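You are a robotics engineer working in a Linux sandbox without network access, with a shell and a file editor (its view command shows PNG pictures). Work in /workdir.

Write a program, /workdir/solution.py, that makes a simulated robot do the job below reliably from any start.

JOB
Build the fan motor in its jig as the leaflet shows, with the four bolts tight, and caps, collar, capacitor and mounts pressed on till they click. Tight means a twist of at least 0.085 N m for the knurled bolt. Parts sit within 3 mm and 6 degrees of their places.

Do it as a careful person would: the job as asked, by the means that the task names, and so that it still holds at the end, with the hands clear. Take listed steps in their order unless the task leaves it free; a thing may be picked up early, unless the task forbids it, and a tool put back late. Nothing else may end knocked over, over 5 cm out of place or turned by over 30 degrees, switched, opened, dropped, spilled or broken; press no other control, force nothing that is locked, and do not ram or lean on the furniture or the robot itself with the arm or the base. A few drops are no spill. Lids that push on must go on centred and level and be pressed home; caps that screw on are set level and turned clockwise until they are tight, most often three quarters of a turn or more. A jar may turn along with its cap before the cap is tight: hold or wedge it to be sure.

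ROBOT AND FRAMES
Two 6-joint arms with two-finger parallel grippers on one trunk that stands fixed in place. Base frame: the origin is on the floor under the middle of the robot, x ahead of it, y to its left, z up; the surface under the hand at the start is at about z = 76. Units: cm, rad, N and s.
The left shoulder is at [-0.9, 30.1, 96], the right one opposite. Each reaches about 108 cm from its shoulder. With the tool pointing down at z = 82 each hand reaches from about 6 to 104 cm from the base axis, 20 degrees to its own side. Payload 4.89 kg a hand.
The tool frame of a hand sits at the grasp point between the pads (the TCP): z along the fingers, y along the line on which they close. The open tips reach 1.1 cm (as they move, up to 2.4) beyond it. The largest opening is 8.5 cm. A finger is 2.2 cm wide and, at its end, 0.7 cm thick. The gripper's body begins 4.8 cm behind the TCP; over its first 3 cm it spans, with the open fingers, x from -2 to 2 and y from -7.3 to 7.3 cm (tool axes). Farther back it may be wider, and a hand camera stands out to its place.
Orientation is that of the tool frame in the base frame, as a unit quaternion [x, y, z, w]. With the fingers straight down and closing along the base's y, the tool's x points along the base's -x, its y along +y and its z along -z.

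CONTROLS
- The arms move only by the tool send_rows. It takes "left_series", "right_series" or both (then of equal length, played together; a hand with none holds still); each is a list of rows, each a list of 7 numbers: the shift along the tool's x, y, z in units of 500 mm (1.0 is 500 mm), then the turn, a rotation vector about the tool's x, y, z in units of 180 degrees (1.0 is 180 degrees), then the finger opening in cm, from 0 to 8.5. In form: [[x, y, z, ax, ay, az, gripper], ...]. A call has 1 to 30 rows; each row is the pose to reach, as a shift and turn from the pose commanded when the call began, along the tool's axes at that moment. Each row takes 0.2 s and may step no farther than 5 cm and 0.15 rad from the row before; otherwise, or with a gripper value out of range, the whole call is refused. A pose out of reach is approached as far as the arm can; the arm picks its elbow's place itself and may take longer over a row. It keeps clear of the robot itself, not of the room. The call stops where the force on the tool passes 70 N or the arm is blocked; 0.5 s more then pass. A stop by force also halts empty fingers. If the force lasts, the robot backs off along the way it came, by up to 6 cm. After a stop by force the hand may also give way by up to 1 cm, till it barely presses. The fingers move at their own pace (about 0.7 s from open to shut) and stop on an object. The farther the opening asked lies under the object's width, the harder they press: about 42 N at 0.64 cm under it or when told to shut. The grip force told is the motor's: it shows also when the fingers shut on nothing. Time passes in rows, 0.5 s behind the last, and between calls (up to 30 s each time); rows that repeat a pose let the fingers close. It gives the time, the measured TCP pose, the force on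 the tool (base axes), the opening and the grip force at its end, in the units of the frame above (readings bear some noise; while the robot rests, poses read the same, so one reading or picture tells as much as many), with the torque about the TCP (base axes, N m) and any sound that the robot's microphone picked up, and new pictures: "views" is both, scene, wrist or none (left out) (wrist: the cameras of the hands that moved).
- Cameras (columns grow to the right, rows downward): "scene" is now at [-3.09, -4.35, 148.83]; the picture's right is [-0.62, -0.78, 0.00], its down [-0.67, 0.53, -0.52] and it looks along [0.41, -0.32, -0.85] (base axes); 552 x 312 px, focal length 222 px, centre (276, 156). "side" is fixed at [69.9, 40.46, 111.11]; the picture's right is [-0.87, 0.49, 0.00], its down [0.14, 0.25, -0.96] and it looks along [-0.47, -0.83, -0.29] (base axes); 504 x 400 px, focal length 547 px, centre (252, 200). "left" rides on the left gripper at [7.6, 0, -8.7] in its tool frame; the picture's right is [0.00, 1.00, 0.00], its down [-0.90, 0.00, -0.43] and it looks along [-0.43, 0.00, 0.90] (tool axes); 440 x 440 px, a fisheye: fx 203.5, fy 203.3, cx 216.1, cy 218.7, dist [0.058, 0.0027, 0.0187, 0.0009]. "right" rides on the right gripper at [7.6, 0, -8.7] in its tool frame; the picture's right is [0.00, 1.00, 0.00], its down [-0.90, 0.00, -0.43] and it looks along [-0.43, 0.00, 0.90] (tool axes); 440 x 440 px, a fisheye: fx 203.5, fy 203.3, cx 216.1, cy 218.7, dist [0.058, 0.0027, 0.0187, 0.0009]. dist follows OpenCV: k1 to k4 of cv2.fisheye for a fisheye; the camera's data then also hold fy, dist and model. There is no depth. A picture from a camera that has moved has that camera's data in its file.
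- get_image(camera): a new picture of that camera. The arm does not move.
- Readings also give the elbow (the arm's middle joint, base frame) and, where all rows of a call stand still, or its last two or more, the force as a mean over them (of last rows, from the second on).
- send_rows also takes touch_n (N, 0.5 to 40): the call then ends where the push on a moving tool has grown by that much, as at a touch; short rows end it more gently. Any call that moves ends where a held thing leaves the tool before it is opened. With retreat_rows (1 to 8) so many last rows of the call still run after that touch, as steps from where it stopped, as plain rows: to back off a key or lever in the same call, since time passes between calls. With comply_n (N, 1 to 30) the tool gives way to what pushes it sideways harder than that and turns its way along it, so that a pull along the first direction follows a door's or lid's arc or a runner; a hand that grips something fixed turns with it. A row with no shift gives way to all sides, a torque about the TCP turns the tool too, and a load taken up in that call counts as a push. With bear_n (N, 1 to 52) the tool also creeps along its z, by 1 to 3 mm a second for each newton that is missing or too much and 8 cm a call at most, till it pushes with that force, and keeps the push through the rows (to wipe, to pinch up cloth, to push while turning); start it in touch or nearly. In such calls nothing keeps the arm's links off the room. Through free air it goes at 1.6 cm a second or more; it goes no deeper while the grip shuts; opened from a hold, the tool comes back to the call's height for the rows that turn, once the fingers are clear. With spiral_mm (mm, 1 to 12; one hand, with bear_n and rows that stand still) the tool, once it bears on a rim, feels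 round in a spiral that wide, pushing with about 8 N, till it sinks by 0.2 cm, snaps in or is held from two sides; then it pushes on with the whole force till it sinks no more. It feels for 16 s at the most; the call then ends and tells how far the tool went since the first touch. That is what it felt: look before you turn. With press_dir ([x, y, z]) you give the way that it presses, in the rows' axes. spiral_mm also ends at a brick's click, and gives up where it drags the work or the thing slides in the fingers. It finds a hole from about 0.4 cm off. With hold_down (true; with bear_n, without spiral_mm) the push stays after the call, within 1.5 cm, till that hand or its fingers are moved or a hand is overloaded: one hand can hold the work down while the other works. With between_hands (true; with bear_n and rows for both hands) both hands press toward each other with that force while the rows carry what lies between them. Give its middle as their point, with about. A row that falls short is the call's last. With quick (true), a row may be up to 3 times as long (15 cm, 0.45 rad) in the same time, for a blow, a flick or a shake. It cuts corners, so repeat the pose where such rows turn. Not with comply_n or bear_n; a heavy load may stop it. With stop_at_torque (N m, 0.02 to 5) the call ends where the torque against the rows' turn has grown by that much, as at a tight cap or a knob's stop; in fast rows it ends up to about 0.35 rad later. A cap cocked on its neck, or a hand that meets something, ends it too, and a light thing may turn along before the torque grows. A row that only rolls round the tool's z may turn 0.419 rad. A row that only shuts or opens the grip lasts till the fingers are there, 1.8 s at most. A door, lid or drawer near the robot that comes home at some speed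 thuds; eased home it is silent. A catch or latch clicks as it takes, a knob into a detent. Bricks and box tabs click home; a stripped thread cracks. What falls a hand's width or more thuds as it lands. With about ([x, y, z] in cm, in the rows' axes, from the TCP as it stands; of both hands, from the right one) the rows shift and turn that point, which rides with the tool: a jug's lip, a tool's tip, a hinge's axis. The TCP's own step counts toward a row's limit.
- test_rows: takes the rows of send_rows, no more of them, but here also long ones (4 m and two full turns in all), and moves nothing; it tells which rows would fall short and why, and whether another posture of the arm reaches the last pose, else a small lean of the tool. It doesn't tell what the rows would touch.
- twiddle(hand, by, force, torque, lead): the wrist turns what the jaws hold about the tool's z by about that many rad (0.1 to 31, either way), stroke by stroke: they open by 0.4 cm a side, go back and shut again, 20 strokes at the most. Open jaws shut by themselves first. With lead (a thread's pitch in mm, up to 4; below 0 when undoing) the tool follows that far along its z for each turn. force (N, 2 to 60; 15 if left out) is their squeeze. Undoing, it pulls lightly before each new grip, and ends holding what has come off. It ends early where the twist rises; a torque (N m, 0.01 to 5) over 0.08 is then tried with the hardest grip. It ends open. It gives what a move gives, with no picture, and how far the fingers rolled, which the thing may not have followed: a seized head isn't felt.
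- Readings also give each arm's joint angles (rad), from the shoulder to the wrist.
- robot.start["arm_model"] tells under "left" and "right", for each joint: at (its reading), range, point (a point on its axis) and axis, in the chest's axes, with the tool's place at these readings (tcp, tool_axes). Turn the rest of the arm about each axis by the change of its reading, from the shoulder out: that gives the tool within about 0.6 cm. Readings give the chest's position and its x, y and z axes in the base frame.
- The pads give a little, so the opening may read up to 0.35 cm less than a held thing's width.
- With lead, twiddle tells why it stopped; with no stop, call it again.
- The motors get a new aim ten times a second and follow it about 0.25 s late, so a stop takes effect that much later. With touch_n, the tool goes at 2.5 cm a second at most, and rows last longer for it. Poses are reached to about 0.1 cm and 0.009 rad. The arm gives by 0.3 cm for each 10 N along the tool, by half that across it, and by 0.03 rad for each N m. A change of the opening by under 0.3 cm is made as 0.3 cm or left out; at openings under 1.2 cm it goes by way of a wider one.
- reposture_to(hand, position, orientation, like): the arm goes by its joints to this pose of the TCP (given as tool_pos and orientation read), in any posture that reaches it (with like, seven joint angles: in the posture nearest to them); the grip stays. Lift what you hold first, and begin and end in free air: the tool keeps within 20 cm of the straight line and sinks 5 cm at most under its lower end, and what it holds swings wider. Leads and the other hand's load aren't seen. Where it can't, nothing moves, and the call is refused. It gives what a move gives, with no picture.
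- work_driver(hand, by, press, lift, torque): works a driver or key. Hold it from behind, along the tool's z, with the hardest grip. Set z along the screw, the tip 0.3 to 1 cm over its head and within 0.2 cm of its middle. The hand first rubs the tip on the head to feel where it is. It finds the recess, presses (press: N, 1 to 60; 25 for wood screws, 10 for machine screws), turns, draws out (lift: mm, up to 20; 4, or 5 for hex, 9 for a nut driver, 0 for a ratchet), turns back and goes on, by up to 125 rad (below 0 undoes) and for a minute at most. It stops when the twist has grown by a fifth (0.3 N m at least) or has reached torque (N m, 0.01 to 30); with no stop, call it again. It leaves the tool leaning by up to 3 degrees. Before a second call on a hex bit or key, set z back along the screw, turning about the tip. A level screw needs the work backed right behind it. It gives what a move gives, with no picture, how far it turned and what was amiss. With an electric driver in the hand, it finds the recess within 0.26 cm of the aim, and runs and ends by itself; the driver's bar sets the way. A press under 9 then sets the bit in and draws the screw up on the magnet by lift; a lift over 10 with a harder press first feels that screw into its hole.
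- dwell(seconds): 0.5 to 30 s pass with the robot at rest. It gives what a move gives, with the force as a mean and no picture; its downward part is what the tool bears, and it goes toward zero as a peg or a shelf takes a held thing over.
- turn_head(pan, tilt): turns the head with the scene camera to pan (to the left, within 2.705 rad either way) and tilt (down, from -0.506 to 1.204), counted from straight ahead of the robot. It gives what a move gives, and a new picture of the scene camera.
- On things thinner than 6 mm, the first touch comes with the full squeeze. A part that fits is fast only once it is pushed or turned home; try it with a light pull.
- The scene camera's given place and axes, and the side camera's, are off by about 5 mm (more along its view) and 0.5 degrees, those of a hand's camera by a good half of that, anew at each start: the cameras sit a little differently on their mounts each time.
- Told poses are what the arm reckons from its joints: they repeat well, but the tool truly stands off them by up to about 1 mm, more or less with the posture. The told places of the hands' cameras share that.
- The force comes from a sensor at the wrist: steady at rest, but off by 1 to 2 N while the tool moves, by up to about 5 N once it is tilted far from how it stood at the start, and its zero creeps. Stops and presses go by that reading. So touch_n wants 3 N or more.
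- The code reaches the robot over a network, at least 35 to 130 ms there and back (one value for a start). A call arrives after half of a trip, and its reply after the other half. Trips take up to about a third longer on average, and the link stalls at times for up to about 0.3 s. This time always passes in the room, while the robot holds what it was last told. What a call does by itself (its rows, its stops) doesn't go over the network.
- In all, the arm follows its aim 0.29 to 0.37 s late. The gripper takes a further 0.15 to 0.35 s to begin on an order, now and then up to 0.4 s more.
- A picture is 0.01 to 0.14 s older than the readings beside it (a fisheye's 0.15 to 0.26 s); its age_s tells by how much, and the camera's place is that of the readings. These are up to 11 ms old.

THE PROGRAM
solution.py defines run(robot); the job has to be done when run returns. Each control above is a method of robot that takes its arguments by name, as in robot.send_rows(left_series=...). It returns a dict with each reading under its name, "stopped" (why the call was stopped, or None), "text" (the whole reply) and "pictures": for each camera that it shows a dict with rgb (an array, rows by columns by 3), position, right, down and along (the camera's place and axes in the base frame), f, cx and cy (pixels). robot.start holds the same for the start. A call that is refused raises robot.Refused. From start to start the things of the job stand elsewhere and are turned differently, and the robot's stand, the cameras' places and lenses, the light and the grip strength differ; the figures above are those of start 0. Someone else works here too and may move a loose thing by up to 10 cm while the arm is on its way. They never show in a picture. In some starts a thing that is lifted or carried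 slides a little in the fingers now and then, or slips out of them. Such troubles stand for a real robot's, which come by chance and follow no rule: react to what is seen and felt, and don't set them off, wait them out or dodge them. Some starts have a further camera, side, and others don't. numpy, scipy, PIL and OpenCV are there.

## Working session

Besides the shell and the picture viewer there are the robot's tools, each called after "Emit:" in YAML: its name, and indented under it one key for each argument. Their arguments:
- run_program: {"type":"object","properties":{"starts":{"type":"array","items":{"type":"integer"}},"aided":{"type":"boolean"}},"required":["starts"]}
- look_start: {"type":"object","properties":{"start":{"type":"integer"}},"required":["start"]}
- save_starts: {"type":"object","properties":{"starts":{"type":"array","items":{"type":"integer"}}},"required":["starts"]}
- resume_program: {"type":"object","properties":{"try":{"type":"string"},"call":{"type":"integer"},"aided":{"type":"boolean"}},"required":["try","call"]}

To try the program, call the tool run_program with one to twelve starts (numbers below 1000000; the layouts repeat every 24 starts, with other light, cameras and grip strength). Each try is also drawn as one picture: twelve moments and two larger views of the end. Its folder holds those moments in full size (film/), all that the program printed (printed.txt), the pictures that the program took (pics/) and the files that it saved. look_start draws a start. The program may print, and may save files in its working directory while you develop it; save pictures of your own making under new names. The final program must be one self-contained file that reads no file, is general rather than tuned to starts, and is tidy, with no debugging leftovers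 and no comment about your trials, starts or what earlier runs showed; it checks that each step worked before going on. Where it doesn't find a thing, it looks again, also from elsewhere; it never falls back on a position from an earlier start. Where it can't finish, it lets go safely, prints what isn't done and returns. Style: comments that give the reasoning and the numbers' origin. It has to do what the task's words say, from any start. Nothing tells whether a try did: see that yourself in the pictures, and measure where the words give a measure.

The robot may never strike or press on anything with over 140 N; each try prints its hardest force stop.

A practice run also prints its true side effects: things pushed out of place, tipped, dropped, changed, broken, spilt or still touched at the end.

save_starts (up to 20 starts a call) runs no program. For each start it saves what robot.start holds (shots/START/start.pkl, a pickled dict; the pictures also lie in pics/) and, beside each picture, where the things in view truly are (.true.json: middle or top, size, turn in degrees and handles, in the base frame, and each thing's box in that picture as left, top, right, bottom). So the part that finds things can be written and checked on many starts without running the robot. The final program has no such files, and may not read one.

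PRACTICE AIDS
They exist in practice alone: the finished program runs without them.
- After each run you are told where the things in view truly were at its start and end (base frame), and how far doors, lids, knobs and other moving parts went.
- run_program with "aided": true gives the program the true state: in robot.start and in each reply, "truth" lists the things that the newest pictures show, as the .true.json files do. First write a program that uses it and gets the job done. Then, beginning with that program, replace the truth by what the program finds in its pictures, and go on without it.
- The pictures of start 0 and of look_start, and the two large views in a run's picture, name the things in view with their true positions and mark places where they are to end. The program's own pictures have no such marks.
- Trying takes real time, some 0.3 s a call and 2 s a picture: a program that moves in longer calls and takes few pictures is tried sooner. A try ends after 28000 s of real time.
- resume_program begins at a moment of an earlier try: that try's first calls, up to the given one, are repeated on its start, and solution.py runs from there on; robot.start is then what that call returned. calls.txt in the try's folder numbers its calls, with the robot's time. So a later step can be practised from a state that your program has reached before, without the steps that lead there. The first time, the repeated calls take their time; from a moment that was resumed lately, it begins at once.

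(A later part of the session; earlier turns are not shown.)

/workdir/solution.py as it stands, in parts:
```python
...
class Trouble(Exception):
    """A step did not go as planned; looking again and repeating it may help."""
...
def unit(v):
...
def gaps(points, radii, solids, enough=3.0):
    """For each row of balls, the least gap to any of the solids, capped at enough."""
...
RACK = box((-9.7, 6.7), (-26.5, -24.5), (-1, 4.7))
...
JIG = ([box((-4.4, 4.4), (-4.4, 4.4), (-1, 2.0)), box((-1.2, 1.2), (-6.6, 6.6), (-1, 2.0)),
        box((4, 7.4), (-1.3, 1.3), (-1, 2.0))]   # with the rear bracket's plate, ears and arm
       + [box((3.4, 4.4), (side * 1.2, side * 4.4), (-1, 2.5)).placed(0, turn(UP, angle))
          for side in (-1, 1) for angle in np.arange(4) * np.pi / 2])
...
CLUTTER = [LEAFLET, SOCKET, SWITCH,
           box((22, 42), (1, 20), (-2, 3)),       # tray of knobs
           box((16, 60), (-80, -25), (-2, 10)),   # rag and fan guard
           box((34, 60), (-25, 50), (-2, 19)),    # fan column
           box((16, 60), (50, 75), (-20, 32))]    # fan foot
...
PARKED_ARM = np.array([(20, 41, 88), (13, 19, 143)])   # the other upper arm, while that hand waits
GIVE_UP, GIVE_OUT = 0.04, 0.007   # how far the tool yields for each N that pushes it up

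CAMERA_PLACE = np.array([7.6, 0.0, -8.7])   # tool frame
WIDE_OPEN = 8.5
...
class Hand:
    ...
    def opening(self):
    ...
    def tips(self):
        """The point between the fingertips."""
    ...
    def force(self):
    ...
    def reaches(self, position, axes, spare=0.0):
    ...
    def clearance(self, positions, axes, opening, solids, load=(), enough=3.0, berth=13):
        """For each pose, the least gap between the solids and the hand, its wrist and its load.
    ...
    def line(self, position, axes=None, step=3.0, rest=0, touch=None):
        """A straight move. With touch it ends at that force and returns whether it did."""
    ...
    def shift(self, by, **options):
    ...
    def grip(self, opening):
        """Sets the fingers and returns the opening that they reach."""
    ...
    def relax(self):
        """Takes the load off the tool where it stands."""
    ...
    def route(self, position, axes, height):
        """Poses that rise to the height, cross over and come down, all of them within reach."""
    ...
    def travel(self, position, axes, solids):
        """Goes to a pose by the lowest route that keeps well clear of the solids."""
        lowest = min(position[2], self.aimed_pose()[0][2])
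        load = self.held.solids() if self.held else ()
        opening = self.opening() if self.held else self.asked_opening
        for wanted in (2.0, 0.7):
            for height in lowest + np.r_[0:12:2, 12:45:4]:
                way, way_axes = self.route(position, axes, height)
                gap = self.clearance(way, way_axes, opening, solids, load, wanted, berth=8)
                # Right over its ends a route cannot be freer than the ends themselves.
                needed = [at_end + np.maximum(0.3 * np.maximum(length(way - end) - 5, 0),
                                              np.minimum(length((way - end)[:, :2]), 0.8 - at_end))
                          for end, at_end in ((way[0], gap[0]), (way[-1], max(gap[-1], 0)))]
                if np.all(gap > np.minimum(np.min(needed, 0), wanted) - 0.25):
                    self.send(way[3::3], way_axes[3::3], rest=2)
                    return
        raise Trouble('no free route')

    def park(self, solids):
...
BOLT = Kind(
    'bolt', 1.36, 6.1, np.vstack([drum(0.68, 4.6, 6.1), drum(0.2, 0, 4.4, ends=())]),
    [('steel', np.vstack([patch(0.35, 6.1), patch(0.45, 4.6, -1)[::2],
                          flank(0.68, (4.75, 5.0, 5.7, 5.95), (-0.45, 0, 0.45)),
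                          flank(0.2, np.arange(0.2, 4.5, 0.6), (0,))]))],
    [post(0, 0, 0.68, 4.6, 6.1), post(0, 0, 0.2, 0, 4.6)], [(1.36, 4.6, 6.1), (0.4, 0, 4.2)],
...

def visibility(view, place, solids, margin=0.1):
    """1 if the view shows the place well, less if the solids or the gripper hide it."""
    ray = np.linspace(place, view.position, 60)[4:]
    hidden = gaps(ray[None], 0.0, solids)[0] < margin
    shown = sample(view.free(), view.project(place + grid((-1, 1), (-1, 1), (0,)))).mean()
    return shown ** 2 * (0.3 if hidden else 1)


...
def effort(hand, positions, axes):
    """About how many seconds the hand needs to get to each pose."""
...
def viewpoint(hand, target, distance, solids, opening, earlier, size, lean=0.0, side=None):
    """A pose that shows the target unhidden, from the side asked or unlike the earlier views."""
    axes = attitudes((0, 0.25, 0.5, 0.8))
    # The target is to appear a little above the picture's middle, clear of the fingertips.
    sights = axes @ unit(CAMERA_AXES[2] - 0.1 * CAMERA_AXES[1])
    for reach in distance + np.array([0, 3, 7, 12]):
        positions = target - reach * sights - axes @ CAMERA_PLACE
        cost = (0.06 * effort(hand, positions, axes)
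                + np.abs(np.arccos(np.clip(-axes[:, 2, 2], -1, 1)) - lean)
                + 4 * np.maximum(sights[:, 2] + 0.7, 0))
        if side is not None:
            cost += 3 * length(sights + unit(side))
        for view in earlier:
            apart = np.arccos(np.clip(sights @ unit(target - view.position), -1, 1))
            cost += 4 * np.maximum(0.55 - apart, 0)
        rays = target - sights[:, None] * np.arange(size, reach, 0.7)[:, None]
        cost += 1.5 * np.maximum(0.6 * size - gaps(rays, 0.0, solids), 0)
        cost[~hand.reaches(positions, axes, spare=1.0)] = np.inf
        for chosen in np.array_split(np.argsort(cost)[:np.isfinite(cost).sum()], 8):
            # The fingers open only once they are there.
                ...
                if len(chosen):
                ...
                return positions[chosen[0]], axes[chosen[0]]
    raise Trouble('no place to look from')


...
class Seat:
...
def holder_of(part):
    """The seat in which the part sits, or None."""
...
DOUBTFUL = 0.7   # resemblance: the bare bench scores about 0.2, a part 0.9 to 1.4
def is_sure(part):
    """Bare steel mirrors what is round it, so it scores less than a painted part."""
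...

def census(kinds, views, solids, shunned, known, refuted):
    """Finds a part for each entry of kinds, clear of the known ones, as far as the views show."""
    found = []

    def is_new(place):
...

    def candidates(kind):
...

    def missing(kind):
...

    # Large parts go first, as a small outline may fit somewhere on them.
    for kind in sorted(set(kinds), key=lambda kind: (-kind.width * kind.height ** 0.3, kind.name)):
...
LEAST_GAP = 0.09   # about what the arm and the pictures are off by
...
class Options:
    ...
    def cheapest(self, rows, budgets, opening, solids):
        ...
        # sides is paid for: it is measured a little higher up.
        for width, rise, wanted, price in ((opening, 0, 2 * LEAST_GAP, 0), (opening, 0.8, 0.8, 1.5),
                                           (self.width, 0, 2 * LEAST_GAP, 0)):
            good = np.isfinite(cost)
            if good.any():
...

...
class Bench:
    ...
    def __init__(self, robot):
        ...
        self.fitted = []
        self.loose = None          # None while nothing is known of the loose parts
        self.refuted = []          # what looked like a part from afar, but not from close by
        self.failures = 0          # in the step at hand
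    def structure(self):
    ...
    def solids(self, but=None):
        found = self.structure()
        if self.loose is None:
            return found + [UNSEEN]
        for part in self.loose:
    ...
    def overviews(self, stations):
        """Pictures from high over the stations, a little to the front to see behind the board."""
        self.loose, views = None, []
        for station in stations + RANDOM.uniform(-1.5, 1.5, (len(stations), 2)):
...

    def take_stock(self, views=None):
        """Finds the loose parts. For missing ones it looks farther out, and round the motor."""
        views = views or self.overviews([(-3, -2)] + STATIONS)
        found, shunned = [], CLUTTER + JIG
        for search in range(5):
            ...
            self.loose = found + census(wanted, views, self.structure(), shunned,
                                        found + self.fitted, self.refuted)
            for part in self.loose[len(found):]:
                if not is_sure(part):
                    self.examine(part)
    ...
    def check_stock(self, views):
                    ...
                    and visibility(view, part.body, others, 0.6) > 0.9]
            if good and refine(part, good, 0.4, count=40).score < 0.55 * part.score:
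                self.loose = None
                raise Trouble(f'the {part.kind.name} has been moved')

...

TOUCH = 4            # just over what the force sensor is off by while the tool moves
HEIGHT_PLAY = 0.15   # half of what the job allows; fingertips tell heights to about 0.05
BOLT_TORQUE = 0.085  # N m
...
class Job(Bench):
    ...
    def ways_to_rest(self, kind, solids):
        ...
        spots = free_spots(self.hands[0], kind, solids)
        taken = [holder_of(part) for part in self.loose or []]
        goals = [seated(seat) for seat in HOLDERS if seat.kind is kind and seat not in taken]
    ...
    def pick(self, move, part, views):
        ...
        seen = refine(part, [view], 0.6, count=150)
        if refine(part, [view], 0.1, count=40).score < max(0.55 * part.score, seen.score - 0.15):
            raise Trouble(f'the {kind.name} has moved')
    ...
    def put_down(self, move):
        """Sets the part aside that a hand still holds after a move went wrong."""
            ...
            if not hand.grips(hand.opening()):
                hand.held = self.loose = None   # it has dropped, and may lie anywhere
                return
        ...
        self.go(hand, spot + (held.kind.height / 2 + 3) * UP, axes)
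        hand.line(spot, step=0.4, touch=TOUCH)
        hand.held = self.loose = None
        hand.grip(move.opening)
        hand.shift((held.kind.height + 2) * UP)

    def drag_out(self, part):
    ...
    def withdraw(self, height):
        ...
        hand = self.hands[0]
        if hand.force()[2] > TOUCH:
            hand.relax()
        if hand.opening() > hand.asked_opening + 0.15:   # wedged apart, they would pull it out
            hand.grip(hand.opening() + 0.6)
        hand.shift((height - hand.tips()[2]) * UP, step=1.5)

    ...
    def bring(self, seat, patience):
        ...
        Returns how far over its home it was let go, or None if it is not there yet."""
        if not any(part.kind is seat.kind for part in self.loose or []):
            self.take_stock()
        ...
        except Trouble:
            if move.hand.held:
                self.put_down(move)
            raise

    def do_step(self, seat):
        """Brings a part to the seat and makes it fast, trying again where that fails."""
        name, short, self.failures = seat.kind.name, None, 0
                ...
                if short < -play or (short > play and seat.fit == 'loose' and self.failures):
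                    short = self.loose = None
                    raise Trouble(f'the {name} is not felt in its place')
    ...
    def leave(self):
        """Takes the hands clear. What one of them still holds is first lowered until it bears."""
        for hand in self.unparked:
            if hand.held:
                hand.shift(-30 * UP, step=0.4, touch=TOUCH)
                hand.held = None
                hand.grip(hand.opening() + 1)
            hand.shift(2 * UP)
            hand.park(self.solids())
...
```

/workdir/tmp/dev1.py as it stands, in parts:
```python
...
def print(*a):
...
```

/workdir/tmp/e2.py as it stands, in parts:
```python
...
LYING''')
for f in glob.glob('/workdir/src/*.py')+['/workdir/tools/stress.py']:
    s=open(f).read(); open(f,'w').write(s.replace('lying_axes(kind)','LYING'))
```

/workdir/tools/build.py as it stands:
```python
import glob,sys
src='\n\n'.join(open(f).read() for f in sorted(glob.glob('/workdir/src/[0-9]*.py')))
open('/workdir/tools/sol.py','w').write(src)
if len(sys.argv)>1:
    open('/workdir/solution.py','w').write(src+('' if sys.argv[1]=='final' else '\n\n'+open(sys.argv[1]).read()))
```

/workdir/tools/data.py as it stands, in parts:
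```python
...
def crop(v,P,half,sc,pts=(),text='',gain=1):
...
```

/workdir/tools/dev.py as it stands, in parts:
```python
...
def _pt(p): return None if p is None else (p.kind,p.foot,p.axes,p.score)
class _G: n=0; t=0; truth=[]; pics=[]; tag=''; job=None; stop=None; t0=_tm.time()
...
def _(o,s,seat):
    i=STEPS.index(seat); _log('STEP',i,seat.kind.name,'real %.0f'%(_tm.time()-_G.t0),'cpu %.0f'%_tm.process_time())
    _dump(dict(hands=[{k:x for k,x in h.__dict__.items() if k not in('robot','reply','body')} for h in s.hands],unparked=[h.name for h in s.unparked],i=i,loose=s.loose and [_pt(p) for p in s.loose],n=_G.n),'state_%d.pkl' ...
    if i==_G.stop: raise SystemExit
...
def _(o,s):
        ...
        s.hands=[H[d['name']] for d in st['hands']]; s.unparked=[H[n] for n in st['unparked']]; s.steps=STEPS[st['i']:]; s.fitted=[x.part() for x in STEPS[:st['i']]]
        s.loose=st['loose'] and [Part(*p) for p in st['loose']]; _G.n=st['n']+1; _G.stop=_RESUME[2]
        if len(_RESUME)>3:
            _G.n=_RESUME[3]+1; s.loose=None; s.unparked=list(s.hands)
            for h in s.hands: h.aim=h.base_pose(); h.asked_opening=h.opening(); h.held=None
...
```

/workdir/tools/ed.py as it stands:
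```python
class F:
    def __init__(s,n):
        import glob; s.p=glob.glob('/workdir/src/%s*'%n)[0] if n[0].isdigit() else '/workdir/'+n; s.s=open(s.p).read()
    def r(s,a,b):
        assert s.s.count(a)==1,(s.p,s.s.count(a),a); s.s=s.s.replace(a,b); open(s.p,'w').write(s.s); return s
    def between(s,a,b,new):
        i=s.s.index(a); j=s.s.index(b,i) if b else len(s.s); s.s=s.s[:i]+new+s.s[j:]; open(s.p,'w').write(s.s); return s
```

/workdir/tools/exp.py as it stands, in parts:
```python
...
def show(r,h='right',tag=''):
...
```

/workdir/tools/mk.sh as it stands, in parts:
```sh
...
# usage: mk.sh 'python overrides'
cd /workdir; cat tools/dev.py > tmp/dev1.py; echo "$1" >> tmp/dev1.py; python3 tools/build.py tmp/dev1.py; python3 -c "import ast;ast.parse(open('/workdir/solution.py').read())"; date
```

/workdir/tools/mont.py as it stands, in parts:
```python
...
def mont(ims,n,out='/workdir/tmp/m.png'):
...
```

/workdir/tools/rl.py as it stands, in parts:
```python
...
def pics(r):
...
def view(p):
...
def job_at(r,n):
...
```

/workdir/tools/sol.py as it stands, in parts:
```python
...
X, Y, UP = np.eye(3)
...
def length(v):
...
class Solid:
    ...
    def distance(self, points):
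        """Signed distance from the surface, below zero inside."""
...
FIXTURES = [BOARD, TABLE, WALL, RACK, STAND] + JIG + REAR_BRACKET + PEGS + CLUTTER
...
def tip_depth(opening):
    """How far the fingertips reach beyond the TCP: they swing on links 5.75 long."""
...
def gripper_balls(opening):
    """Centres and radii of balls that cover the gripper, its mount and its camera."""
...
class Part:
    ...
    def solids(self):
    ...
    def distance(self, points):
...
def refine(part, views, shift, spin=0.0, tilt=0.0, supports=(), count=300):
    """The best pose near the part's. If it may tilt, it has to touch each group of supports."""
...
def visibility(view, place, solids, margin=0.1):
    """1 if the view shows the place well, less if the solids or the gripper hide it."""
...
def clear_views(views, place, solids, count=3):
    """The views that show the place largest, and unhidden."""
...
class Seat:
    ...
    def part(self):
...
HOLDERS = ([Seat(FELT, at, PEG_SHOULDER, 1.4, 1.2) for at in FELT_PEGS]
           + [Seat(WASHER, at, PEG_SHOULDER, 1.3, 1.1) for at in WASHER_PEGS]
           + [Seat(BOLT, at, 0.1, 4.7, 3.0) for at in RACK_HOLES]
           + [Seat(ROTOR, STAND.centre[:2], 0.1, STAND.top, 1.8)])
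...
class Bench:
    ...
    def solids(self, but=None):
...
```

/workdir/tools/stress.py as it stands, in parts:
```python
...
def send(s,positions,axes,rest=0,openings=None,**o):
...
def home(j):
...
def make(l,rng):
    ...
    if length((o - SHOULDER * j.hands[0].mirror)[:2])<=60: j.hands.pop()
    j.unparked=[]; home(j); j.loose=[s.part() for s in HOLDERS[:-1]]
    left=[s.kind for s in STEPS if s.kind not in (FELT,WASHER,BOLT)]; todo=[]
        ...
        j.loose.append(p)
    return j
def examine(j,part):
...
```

```bash
cd /workdir && tools/S 7 038_start188 . 200 | sed 's/  */ /g'; tools/S 8 038_start188 . 420 | sed 's/  */ /g' | head -22
```

```text
== 038_start188
237 505 exam front bracket [ 8.47 -16.43 1.18] T15 s0.98 
237 505 pick left c2.5 L40/38 op1.0 held [1.49 0. 0.95] to [-13.9 24. 0. ] T0
247 533 w 6.19 39.0 miss [0.23 0. 0.13]
249 541 touch True foot [-13.8 24.15 0.2 ] [ 0.29 1.55 -2. ] 6.19
256 552 exam front bracket [-13.8 24.02 1.55] T0 s0.96 
256 552 pick left c0.0 L0/0 op1.0 held [0. 0. 1.35] to [0. 0. 5.7] T0
262 562 w 6.16 37.5 miss [0.02 0. 0. ]
265 574 touch False foot [-0. -0. 5.71] [-0.43 -0.42 3.5 ] 6.16
269 584 touch True tips [ 0.01 -0.02 8.8 ] [-0.71 0.14 1. ] 2.03
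== 038_start188
274 597 exam sleeve bearing [-3.06 25.56 0.7 ] T0 s1.09 
274 597 pick left c0.6 L0/0 op1.0 held [0. 0. 0.75] to [0. 0. 8.2] T0
281 609 w 1.47 38.6 miss [0.02 0. 0.05]
283 615 touch True foot [-0.01 -0.01 12.67] [-0.71 0.43 -0.4 ] 1.47
288 621 push 12 0.02,-0.03,0.60/-1,1,5/1.47 0.01,-0.07,0.45/-1,1,8/1.47 0.02,0.01,0.39/-1,0,11/1.47 0.02,-0.04,0.23/-0,0,12/1.47 0.03,0.00,0.18/-1,0,14/1.47
293 628 touch True tips [ 0.04 0.02 13.64] [-0.78 0.21 1.3 ] 0.0
298 636 push 45 -0.03,-0.10,0.22/-1,0,14/0.00 -0.00,-0.07,0.10/-2,1,28/0.00 0.01,-0.08,0.10/-2,1,38/0.00 0.02,-0.05,0.09/-2,0,43/0.00 0.01,-0.06,0.09/-1,2,47/0.00
304 644 touch True tips [ 0.02 -0.08 13.06] [-0.71 0. 1.5 ] 1.12
309 653 push 45 0.01,-0.03,2.96/-1,-0,14/0.80 -0.00,-0.01,2.24/-1,-0,16/0.80 -0.00,0.00,1.40/-0,-1,17/0.80 -0.01,0.01,0.44/-1,-0,15/0.80 0.01,-0.03,-0.01/-1,1,22/0.80
311 656 send_rows {} stopped in row 4 (left hand): the held thing left the tool; the commanded pose is now the measured one
314 662 touch True tips [-0.02 -0.01 10.1 ] [-0.78 0.07 1.2 ] 1.08
315 664 bear (20,) [-0.06 0. 10.02] [-1.64 1.19 16.63] 1.15
316 667 bear (30,) [-0.04 -0.04 10.05] [-1. 0.51 28.49] 0.91
317 669 bear (40,) [-0.04 -0.04 10.04] [-0.18 0.54 38.48] 0.91
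318 672 bear (50,) [-0.05 -0.03 10.03] [-0.3 -0.04 48.71] 0.91
319 674 bear (52,) [-0.05 -0.03 10.03] [ 0.02 -0.43 51.88] 0.91
321 676 send_rows {} stopped in row 4 (left hand): the held thing left the tool; the commanded pose is now the measured one
322 677 PRINT Trying again: the sleeve bearing is loose or too high (0.43 cm).
324 682 touch True tips [ 0.02 0. 10.09] [-0.07 0.21 1.1 ] 1.08
325 684 bear (20,) [-0.03 -0. 10.04] [-1.23 1.33 16.42] 1.12
326 687 bear (30,) [-0.02 -0. 10.06] [-0.95 0.63 28.7 ] 0.88
```

```bash
cd /workdir && grep -B3 -A3 -m1 "hardest at" runs/038_start191/log.txt | sed 's/  */ /g' | cut -c1-330; echo; tools/C 038_start174 478 520 150; echo; tools/C 038_start177 446 472 150; tools/C 038_start177 58 64 150
```

```text
774 1909 touch True tips [5.71 0.01 7.19] [-0.21 -1.06 1.3 ] 0.0
775 1911 bear (20,) [5.71 0.03 6.84] [-1.14 -1.13 15.28] 0.0
776 1914 bear (20,) [5.7 0.03 6.84] [ 0.35 -1.08 19.95] 0.0
777 1915 send_rows {'bear_n': 30, 'comply_n': 1} heard: snap stops so far: 1, the hardest at 70 N stopped in row 6 (right hand): the force on the tool passed its limit at 70 N (the readings are from after the stop); the commanded pose is now the measured one
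777 1915 bear (30,) [ 5.68 -0.01 6.39] [-0.83 -0.87 25.25] 0.0
778 1916 send_rows {} stops so far: 1, the hardest at 70 N
779 1917 send_rows {} stops so far: 1, the hardest at 70 N

478 bear (20,) [ 0.05 -0.04 10.9 ] [ 0.4 0.54 16.9 ] 1.16
479 send_rows {'bear_n': 30, 'comply_n': 1} heard: snap
479 bear (30,) [ 0.03 -0.01 10.77] [ 0.23 0.92 27.59] 1.16
481 STEP 16 capacitor real 2831 cpu 56
488 exam capacitor [-6.8 1.15 1.2 ] T90 s1.23 
488 pick right c4.7 L53/38 op1.0 held [2.04 0. 2.75] to [-14.8 -3. 0. ] T0
492 touch True tips [-6.99 -0.16 2.63] [-0.35 0.07 3.5 ] 3.43
493 PRINT Trying again: the fingers met something on their way to the capacitor.
500 exam capacitor [-6.79 1.15 1.2 ] T90 s1.24 
500 pick right c5.0 L53/38 op1.0 held [2.04 0. 2.85] to [-14.8 -3. 0. ] T0
504 touch True tips [-7.02 -0.17 2.57] [-0.57 0.28 3. ] 3.37
505 PRINT Trying again: the fingers met something on their way to the capacitor.
512 exam capacitor [-6.78 1.14 1.2 ] T90 s1.23 
512 pick right c5.5 L40/53 op1.0 held [2.45 0. 2.04] to [-14.8 -3. 0. ] T0
518 w 2.41 36.9 miss [0.02 0. 0.09]
520 touch False foot [-14.79 -3. 0.09] [2.05 3.32 2.6 ] 2.41

446 exam bolt [ 5.16 -25.52 3.15] T0 s1.32 
446 pick left c2.1 L30/30 op1.0 held [2.86 0. 4.36] to [-2.45 2.45 3.6 ] T0
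452 PRINT Trying again: the bolt has moved.
457 exam bolt [ 5.19 -25.55 3.15] T0 s1.36 
457 pick left c2.3 L30/30 op1.0 held [2.86 0. 4.36] to [-2.45 2.45 3.6 ] T0
462 PRINT Trying again: the bolt has moved.
467 exam bolt [ 5.17 -25.57 3.15] T0 s1.37 
467 pick right c1.7 L23/23 op1.0 held [2.75 0. 4.5 ] to [-2.45 2.45 3.6 ] T0
58 FRAME left [76. 8.16 77.19] 44.95 [-0.01 -0.18 0.53 0.04 -0.05 0.03]
58 FRAME right [76.02 8.21 77.19] 45.16 [ 0.31 0.27 -0.14 -0.13 -0.23 -0.04]
58 STEP 0 sleeve bearing real 232 cpu 34
64 exam sleeve bearing [-8.69 4.39 0.7 ] T0 s1.02 
64 PRINT Trying again: the nylon spacer has been moved.
```

```bash
cd /workdir && cat tools/data.py | head -60; cat tools/mont.py
```

```text
import sys,pickle,glob,os,time; sys.path.insert(0,'/workdir/tools')
from sol import *
from mont import mont
import lay
np.set_printoptions(precision=3,suppress=True,linewidth=200)
class H:
    def __init__(s,o,yaw,e=np.zeros(6)): s.origin=np.array(o); s.axes=turn(UP,yaw); s.camera_error=np.array(e); s.balance=np.float32(1)
def calib(run,verbose=True):
    s=int(run.split('start')[1]); log,T=pickle.load(open(run+'/log.pkl','rb')); o,yaw=lay.bench(lay.allthings(s%24))
    h=H(o+[0.9,-0.8,0],yaw+0.025); L=[l for l in log if l['tag']=='jig']; t=time.time()
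    b,q=bench_offset(View(L[0]['data'],h),2.2,0.05); h.origin=h.origin+h.axes@b[:3]; h.axes=h.axes@turn(UP,b[3])
    vs=[View(l['data'],h) for l in L]; r=[bench_offset(v,0.9,0.004) for v in vs]
    e=adjust(h,vs,[b[:3] for b,_ in r]); z0=h.origin[2]; e0=h.camera_error.copy()
    e=adjust(h,vs,np.zeros((len(vs),3)),77.2)
    if verbose: print(s,round(q,2),np.array([q for _,q in r]).round(2),'err %.2f'%e,'dz %.2f'%(z0-77.2),(h.origin-o)[:2],'yaw %.3f'%(np.arctan2(h.axes[1,0],h.axes[0,0])-yaw),h.camera_error,e0[:3]-h.camera_error[:3],'%.0fs'%(time.time()-t))
    pickle.dump(h.__dict__,open(run+'/cal.pkl','wb'))
def load(run):
    if not os.path.exists(run+'/cal.pkl'): calib(run)
    h=H([0,0,0],0); h.__dict__.update(pickle.load(open(run+'/cal.pkl','rb')))
    log,T=pickle.load(open(run+'/log.pkl','rb'))
    for l in log: l['view']=View(l['data'],h,l['opening']); l['P']=(l['target']-h.origin)@h.axes
    return h,log,T
def crop(v,P,half,sc,pts=(),text='',gain=1):
    c=np.round(v.project(np.array(P,float))).astype(int); im=cv2.copyMakeBorder(v.data['rgb'][...,::-1],300,300,300,300,0)
    c=np.clip(c,-100,540); im=im[c[1]+300-half:c[1]+300+half,c[0]+300-half:c[0]+300+half]
    im=cv2.convertScaleAbs(cv2.resize(im,None,fx=sc,fy=sc,interpolation=cv2.INTER_CUBIC),alpha=gain)
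    for px in pts: cv2.circle(im,tuple(np.round(((px-c+half+.5)*sc-.5)*4).astype(int)),4,(255,255,0),-1,cv2.LINE_AA,2)
    cv2.putText(im,text,(2,11),0,0.38,(255,255,255),1)
    return im
def dots(v,outline,o=np.zeros(3),ax=np.eye(3)):
    px,n,f=trace(v,outline,np.array(o,float)[None],ax[None]); return px[0][f[0]>0]
def runs(): return sorted({r.split('start')[1]:r for r in sorted(glob.glob('/workdir/runs/02[0-4]_start*')) if os.path.exists(r+'/log.pkl')}.values(),key=lambda r:int(r.split('start')[1]))
if __name__=='__main__':
    for r in runs(): calib(r)
import sys,cv2,numpy as np,glob
def mont(ims,n,out='/workdir/tmp/m.png'):
    h=max(i.shape[0] for i in ims); w=max(i.shape[1] for i in ims)
    ims=[cv2.copyMakeBorder(i,0,h-i.shape[0],0,w-i.shape[1],0) for i in ims]
    while len(ims)%n: ims.append(np.zeros_like(ims[0]))
    cv2.imwrite(out,np.vstack([np.hstack(ims[i:i+n]) for i in range(0,len(ims),n)]))
if __name__=='__main__':
    n=int(sys.argv[1]); sc=float(sys.argv[2]); crop=None; fs=sys.argv[3:]
    if ',' in fs[0] and not fs[0].endswith('png'): crop=list(map(int,fs[0].split(','))); fs=fs[1:]
    ims=[]
    for f in fs:
        im=cv2.imread(f)
        if crop: im=im[crop[1]:crop[3],crop[0]:crop[2]]
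        im=cv2.resize(im,None,fx=sc,fy=sc,interpolation=cv2.INTER_CUBIC if sc>1 else cv2.INTER_AREA)
        cv2.putText(im,f.split('/')[-1][:-4],(3,14),0,0.45,(0,255,255),1); ims.append(im)
    mont(ims,n)
```

```bash
cd /workdir && cat > tmp/t2.py <<'EOF'
from rl import *
ims=[]
for run,a,b,pl in (('038_start172',113,130,[(0,-25.5,5),(-19,27,0)]),('038_start191',211,228,[(0,-25.5,5),(-14,1,.5)]),('038_start183',111,128,[(0,-25.5,5),(-16,-4,.5)])):
    P=[p for p in pics(run) if a<p['n']<b]; vs=[view(p) for p in P]
    print(run,[(p['n'],p['hand'][0],p['tag'][:3]) for p in P])
    for v in vs: print('  ',v.position.round(0),[round(float(refine(s.part(),[v],.15,count=30).score),2) for s in HOLDERS[3:7]],[round(float(visibility(v,s.part().body+UP,FIXTURES)/length(v.position-s.part().body))*100,1) for s in HOLDERS[3:7]])
    for q,(hf,sc) in zip(pl,((75,2),(25,6))):
        for v in clear_views(vs,np.array(q)+UP,FIXTURES,2): ims.append(crop(v,q,hf,sc))
mont(ims,4)
EOF
./py tmp/t2.py
```

```text
038_start172 [(115, 'l', 'sur'), (117, 'l', 'sur'), (119, 'l', 'sur'), (121, 'l', 'sur'), (123, 'l', 'sur'), (125, 'l', 'sur'), (127, 'l', 'sur'), (129, 'l', 'bol')]
   [ 2.  7. 27.] [0.65, 0.96, 0.85, 0.0] [2.5, 2.6, 0.5, 0.0]
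   [ 3. -8. 27.] [1.19, 1.1, 1.08, 1.02] [3.4, 3.5, 3.6, 3.6]
   [-37. -21.  10.] [0.57, 0.48, 0.26, 0.01] [3.4, 3.0, 2.6, 2.3]
   [-38.  -0.  11.] [0.58, 0.52, 0.37, 0.25] [2.6, 2.4, 2.2, 2.0]
   [-37.  23.  10.] [0.0, 0.35, 0.19, 0.18] [0.0, 1.0, 1.6, 1.6]
   [-6. 27. 27.] [0.0, 0.0, 0.0, 0.0] [0.0, 0.0, 0.0, 0.0]
   [-5. 15. 27.] [0.0, 0.0, 1.03, 0.87] [0.0, 0.0, 1.2, 2.1]
   [-24.  29.  16.] [0.0, 0.0, 0.0, 0.0] [0.0, 0.0, 0.0, 0.0]
038_start191 [(213, 'r', 'sur'), (215, 'r', 'sur'), (217, 'r', 'sur'), (219, 'r', 'sur'), (221, 'r', 'sur'), (223, 'r', 'sur'), (225, 'r', 'sur'), (227, 'r', 'rub')]
   [-12.  -3.  26.] [1.18, 0.82, 0.86, 1.06] [3.3, 3.2, 3.0, 2.9]
   [ -7. -14.  26.] [1.23, 1.25, 1.24, 1.23] [4.2, 4.2, 4.1, 3.7]
   [-37. -18.  10.] [0.59, 0.46, 0.31, 0.09] [3.3, 2.9, 2.6, 2.3]
   [-27.   1.  22.] [0.75, 0.71, 0.9, 0.79] [2.8, 2.6, 2.4, 2.2]
   [-37.  26.  11.] [0.0, 0.0, 0.0, 0.0] [0.0, 0.0, 0.0, 0.0]
   [-6. 29. 26.] [0.0, 0.0, 0.0, 0.0] [0.0, 0.0, 0.0, 0.0]
   [-3. 16. 26.] [0.4, 0.71, 0.73, 0.0] [0.1, 2.1, 2.1, 0.0]
   [-18.   1.  14.] [0.0, 0.0, 0.3, 0.0] [0.0, 0.0, 0.0, 0.0]
038_start183 [(114, 'l', 'sur'), (116, 'l', 'sur'), (118, 'l', 'sur'), (120, 'l', 'sur'), (122, 'l', 'sur'), (124, 'l', 'sur'), (126, 'l', 'sur')]
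   [-9.  4. 26.] [0.81, 0.0, 0.77, 1.06] [1.8, 0.0, 2.1, 2.6]
   [-4. -8. 26.] [1.06, 1.03, 0.95, 1.13] [3.7, 2.1, 3.7, 3.6]
   [-36. -19.  10.] [0.66, 0.45, 0.25, 0.05] [3.4, 3.0, 2.6, 2.4]
   [-26.   2.  22.] [0.73, 0.68, 1.15, 0.94] [2.7, 2.6, 2.4, 2.2]
   [-27.  21.  22.] [0.0, 0.0, 0.0, 0.0] [0.0, 0.0, 0.0, 0.0]
   [ 6. 33. 27.] [0.0, 0.0, 0.0, 0.0] [0.0, 0.0, 0.0, 0.0]
   [10. 19. 26.] [0.16, 0.36, 0.81, 0.0] [1.9, 2.0, 1.1, 0.0]
```

View /workdir/tmp/m.png

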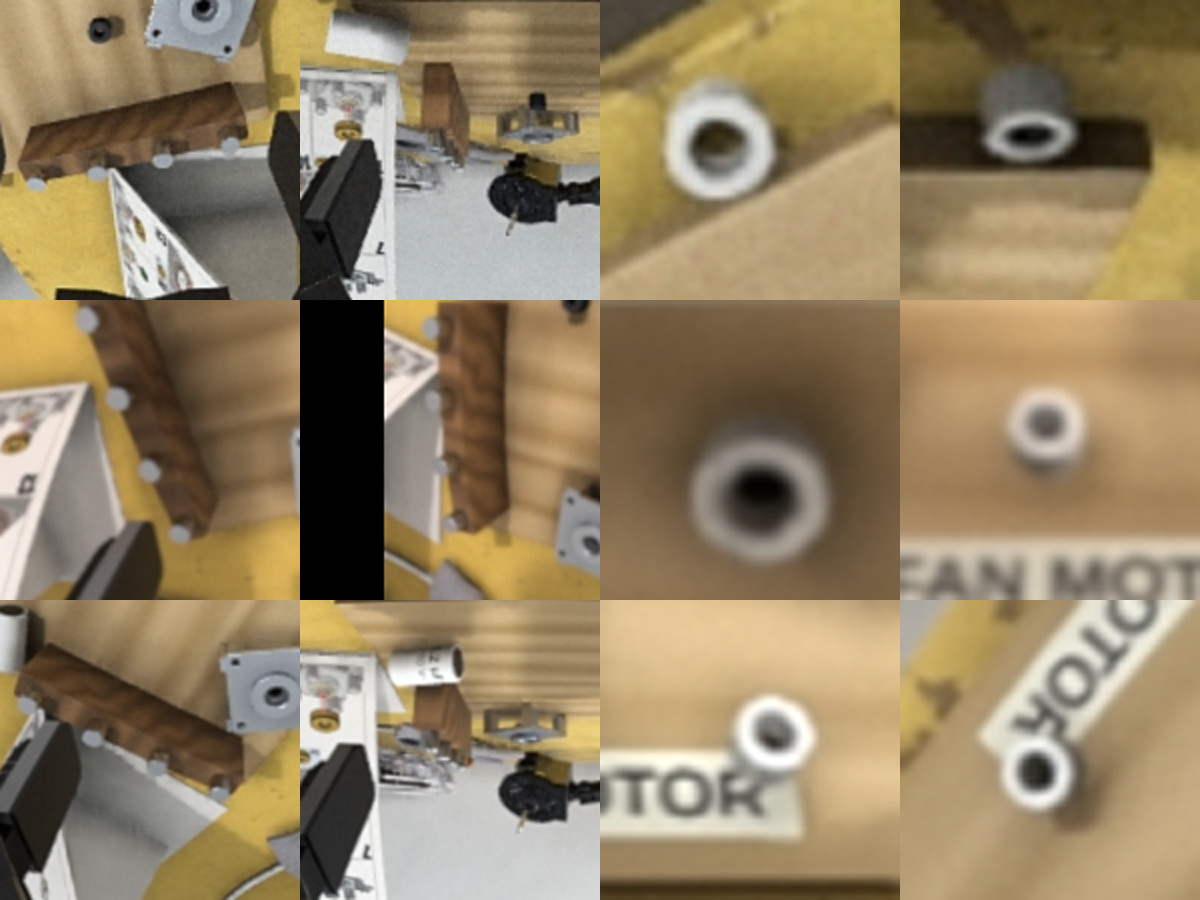

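```bash
cd /workdir && cat > tmp/t3.py <<'EOF'
from rl import *
j=job_at('038_start174',481); P=[p for p in pics('038_start174') if 488<=p['n']<=491]
v=view(P[-1]); h=j.hands[0]; print(h.name,P[-1]['n'],P[-1]['hand'],v.tool_position,v.tool_axes)
pos=np.array([-6.99,-0.16,2.63])-v.tool_axes[:,2]*tip_depth(3.4)
c,r=gripper_balls(3.4); pts=pos+c@v.tool_axes.T
out=[]
for s in j.solids():
    d=s.distance(pts)-r; out.append((round(d.min(),2),s.centre,s.half,c[d.argmin()]))
for o in sorted(out,key=lambda o:o[0])[:4]: print(o)
mont([cv2.resize(view(p).data['rgb'][...,::-1],None,fx=1.2,fy=1.2) for p in P],2)
EOF
./py tmp/t3.py
```

```text
right 490 right [-7.36  -1.773  5.774] [[ 0.097  0.987  0.125]
 [ 0.6   -0.158  0.784]
 [ 0.794 -0.001 -0.608]]
(np.float64(0.3), array([0. , 0. , 0.5]), array([4.4, 4.4, 1.5]), array([-1.   ,  2.33 ,  2.234]))
(np.float64(0.3), array([-3.9 , -2.8 ,  0.75]), array([0.5 , 1.6 , 1.75]), array([-1.   ,  2.33 ,  2.234]))
(np.float64(0.35), array([-2.45, -2.66,  6.95]), array([0.55, 0.76, 1.25]), array([ 0.8  ,  4.25 , -2.766]))
(np.float64(0.43), array([-6.573,  1.102,  1.2  ]), array([1.2, 1.2, 2.2]), array([-1.   ,  1.8  ,  2.234]))
```

View /workdir/tmp/m.png

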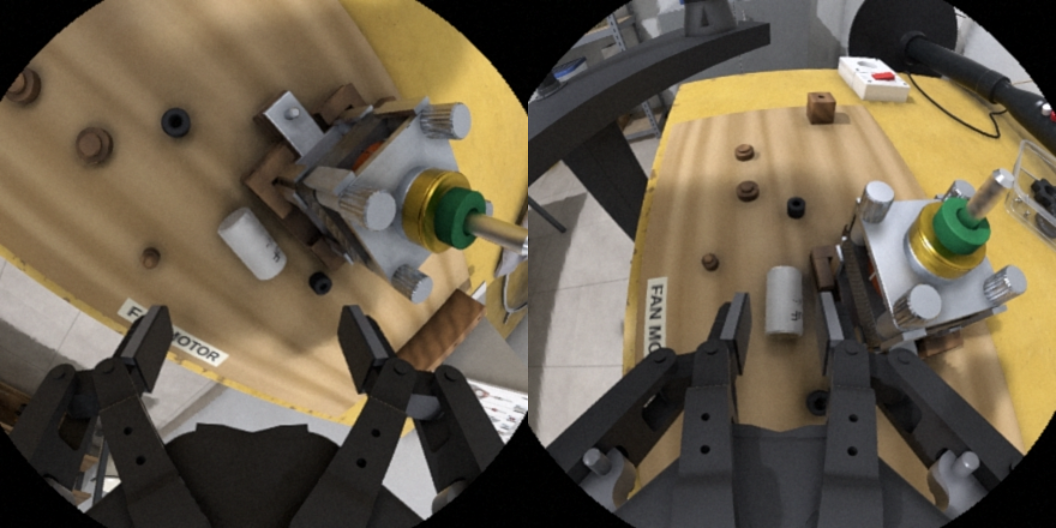

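```bash
cd /workdir && cp -r src tmp/src_v1 && cat > tmp/e3.py <<'EOF'
from ed import F
F('50').between('''    for reach in distance + np.array([0, 3, 7, 12]):''','''    raise Trouble('no place to look from')''','''    cost = (np.abs(np.arccos(np.clip(-axes[:, 2, 2], -1, 1)) - lean)
            + 4 * np.maximum(sights[:, 2] + STEEP, 0))
    if side is not None:
        cost += 3 * length(sights + unit(side))
    for view in earlier:
        apart = np.arccos(np.clip(sights @ unit(target - view.position), -1, 1))
        cost += 4 * np.maximum(0.55 - apart, 0)
    rays = target - sights[:, None] * np.arange(size, distance, 0.7)[:, None]
    cost += 1.5 * np.maximum(0.6 * size - gaps(rays, 0.0, solids), 0)
    # A good angle from a little farther off is better than a poor one.
    farther = np.repeat((0, 3, 7, 12), len(axes))
    axes, sights, cost = (np.concatenate([values] * 4) for values in (axes, sights, cost))
    positions = target - (distance + farther)[:, None] * sights - axes @ CAMERA_PLACE
    cost += 0.3 * farther + 0.06 * effort(hand, positions, axes)
    cost[~hand.reaches(positions, axes, spare=1.0)] = np.inf
    for chosen in np.array_split(np.argsort(cost)[:np.isfinite(cost).sum()], 32):
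        # The fingers open only once they are there.
        for width in np.unique(np.linspace(min(hand.asked_opening, opening), opening, 3)):
            if len(chosen):
                gap = hand.clearance(positions[chosen], axes[chosen], width, solids)
                chosen = chosen[gap > 1.5]
        if len(chosen):
            return positions[chosen[0]], axes[chosen[0]]
''')
F('45').r('''def visibility(view, place, solids, margin=0.1):
    """1 if the view shows the place well, less if the solids or the gripper hide it."""
''','''STEEP = 0.7   # a flatter line of sight than 45 degrees has clutter and the grey room behind a part


def visibility(view, place, solids, margin=0.1):
    """1 if the view shows the place well; less from the side, or past a solid or the gripper."""
''').r('''    return shown ** 2 * (0.3 if hidden else 1)''','''    slope = np.clip(unit(view.position - place)[2] / STEEP, 0.1, 1)
    return (shown * slope) ** 2 * (0.3 if hidden else 1)''')
F('55').between('''    # Large parts go first, as''',None,'''    def promise(part):
        return part.score + 0.25 * bool(holder_of(part))   # a holder is the likeliest place

    # Large parts go first, as a small outline may fit somewhere on them.
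    for kind in sorted(set(kinds), key=lambda kind: (-kind.width * kind.height ** 0.3, kind.name)):
        for part in candidates(kind):
            if any(other.kind is kind and length(other.body - part.body) < 1 for other in refuted):
                part.score -= 0.25
            (found if is_sure(part) and is_new(part.body) else doubtful).append(part)
            if not missing(kind):
                break
    # A poor fit only counts where no other kind of part has fitted well.
    for part in sorted(doubtful, key=lambda part: -promise(part) - 0.05 * part.kind.width):
        if promise(part) > DOUBTFUL and missing(part.kind) and is_new(part.body):
            found.append(part)
    return found
''').r('''as far as the views show."""
    found = []
''','''as far as the views show."""
    found, doubtful = [], []
''')
F('60').r('''(opening, 0.8, 0.8, 1.5),
                                           (self.width, 0, 2 * LEAST_GAP, 0)):''','''(opening, 0.8, 0.8, 1.5),
                                           (opening, 2, 2 * LEAST_GAP, 0),
                                           (self.width, 0, 2 * LEAST_GAP, 0)):''')
F('70').r('''        self.loose = None          # None while nothing is known of the loose parts
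''','''        self.loose = []            # as they were last seen
        self.unsure = True         # whether a part may have come to lie elsewhere since then
''').r('''        if self.loose is None:
''','''        if self.unsure:
''').r("self.loose, views = None, []","self.unsure, views = True, []").r('''    def take_stock(self, views=None):
''','''    def recall(self, views):
        """The well-known parts that are still where they were, but for the kind that is sought."""
        if self.failures > 5:   # that one may have been taken for one of the others
            return []
        return [part for part in self.loose
                if is_sure(part) and part.kind is not self.steps[0].kind
                and refine(part, clear_views(views, part.body + UP, self.structure()), 0.2,
                           count=30).score > DOUBTFUL]

    def take_stock(self, views=None):
''').r("found, shunned = [], CLUTTER + JIG","found, shunned = self.recall(views), CLUTTER + JIG + [RACK]").r('''                                        found + self.fitted, self.refuted)
''','''                                        found + self.fitted, self.refuted)
            self.unsure = False
''').r('''            if good and refine(part, good, 0.4, count=40).score < 0.55 * part.score:
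                self.loose = None
''','''            if good and refine(part, good, 0.4, count=40).score < least_score(part):
                self.unsure = True
''')
F('55').r('''def census(''','''def least_score(part):
    """What any clear view of a known part scores. A bolt's head all but vanishes against grey."""
    return (0.25 if part.kind is BOLT and part.upright else 0.55) * part.score


def census(''')
f=F('80')
f.r("max(0.55 * part.score, seen.score - 0.15)","max(least_score(part), seen.score - 0.15)")
f.r("for part in self.loose or []]","for part in self.loose]").r('''        if not any(part.kind is seat.kind for part in self.loose or []):''','''        if self.unsure or not any(part.kind is seat.kind for part in self.loose):''')
f.r("hand.held = self.loose = None   # it has dropped, and may lie anywhere","hand.held, self.unsure = None, True   # it has dropped, and may lie anywhere")
f.r('''        hand.line(spot, step=0.4, touch=TOUCH)
        hand.held = self.loose = None
        hand.grip(move.opening)
        hand.shift((held.kind.height + 2) * UP)
''','''        self.unsure = True
        hand.let_go()
''')
f.r("short = self.loose = None","short, self.unsure = None, True")
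f.s=f.s.replace("self.loose = None","self.unsure = True")
f.r('''            if move.hand.held:
                self.put_down(move)
            raise
''','''            if move.hand.held:
                self.put_down(move)
            else:
                self.unsure |= part not in self.loose
            raise
''')
f.r('''        """Takes the hands clear. What one of them still holds is first lowered until it bears."""
        for hand in self.unparked:
            if hand.held:
                hand.shift(-30 * UP, step=0.4, touch=TOUCH)
                hand.held = None
                hand.grip(hand.opening() + 1)
''','''        """Takes the hands clear, and empty."""
        for hand in self.unparked:
            if hand.held:
                hand.let_go()
''')
f.r('''TOUCH = 4            # just over what the force sensor is off by while the tool moves
''','')
f.between('''        if hand.force()[2] > TOUCH:
            hand.relax()''','''        hand.shift((height - hand.tips()''','''        pressed = hand.force()[2] > TOUCH
        if pressed:
            hand.relax()
        # Pressing curls parted fingertips in, against the shaft, and may wedge shut ones apart.
        # They stay so until they are moved, and would take along what is between them.
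        if (pressed and hand.asked_opening) or hand.opening() > hand.asked_opening + 0.15:
            hand.grip(max(hand.opening(), hand.asked_opening) + 0.6)
''')
F('20').r('''GIVE_UP, GIVE_OUT = 0.04, 0.007   # how far the tool yields for each N that pushes it up
''','''GIVE_UP, GIVE_OUT = 0.04, 0.007   # how far the tool yields for each N that pushes it up
TOUCH = 4                         # just over what the force sensor is off by while the tool moves
''').r('''                    self.send(way[3::3], way_axes[3::3], rest=2)
                    return
        raise Trouble('no free route')
''','''                    return self.follow(way[::3], way_axes[::3])
        raise Trouble('no free route')

    def follow(self, way, axes):
        """Follows a route. A load sets off gently: were it caught, it would drag the board."""
        aside = 1
        if self.held:
            aside += np.argmax(length((way - way[0])[:, :2]) > 1)
            if aside > 1 and self.send(way[1:aside], axes[1:aside], touch_n=2 * TOUCH):
                self.line(way[0], axes[0])
                self.let_go()
                raise Trouble('the part in the hand was caught on something')
        self.send(way[min(aside, len(way) - 1):], axes[min(aside, len(way) - 1):], rest=2)

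    def let_go(self):
        """Lowers the held part until it bears, and leaves it there."""
        kind = self.held.kind
        self.shift(-30 * UP, step=0.4, touch=TOUCH)
        self.held = None
        self.grip(self.opening() + 1)
        self.shift((kind.height + 2) * UP)
''')
F('20').r('''        aside = 1
        if self.held:
            aside += np.argmax(length((way - way[0])[:, :2]) > 1)
            if aside > 1 and self.send(way[1:aside], axes[1:aside], touch_n=2 * TOUCH):
                self.line(way[0], axes[0])
                self.let_go()
                raise Trouble('the part in the hand was caught on something')
        self.send(way[min(aside, len(way) - 1):], axes[min(aside, len(way) - 1):], rest=2)
''','''        free = 1 + bool(self.held) * np.argmax(length((way[:-1] - way[0])[:, :2]) > 1)
        if free > 1 and self.send(way[1:free], axes[1:free], touch_n=2 * TOUCH):
            self.line(way[0], axes[0])
            self.let_go()
            raise Trouble('the part in the hand was caught on something')
        self.send(way[free:], axes[free:], rest=2)
''')
F('tools/dev.py').r("loose=s.loose and [_pt(p) for p in s.loose]","unsure=s.unsure,loose=[_pt(p) for p in s.loose]").r("_G.n=st['n']+1;","s.unsure=st.get('unsure',s.loose is None); s.loose=s.loose or []; _G.n=st['n']+1;").r("s.loose=None; s.unparked","s.unsure=True; s.unparked")
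F('tools/stress.py').r("j.unparked=[]; home(j); j.loose","j.unparked=[]; j.unsure=False; home(j); j.loose")
F('tools/rl.py').r("    return j","    j.unsure=False; return j")
EOF
./py tmp/e3.py && python3 tools/build.py final && python3 tmp/unused.py; awk 'length>100{print FNR": "$0}' solution.py; grep -n "loose\b.*None\|unsure" solution.py | cut -c1-110
```

```text
1493:        self.unsure = True         # whether a part may have come to lie elsewhere since then
1502:        if self.unsure:
1563:        self.unsure, views = True, []
1601:            self.unsure = False
1614:                self.unsure = True
1618:        """Measures a loose part from close by. Returns its new record, or None, and the views."""
1822:                hand.held, self.unsure = None, True   # it has dropped, and may lie anywhere
1833:                        self.unsure = True
1839:        self.unsure = True
1853:        self.unsure = True
1952:            self.unsure = True
1962:        if self.unsure or not any(part.kind is seat.kind for part in self.loose):
1992:                self.unsure |= part not in self.loose
2009:                    short, self.unsure = None, True
2019:                    self.unsure = True
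```

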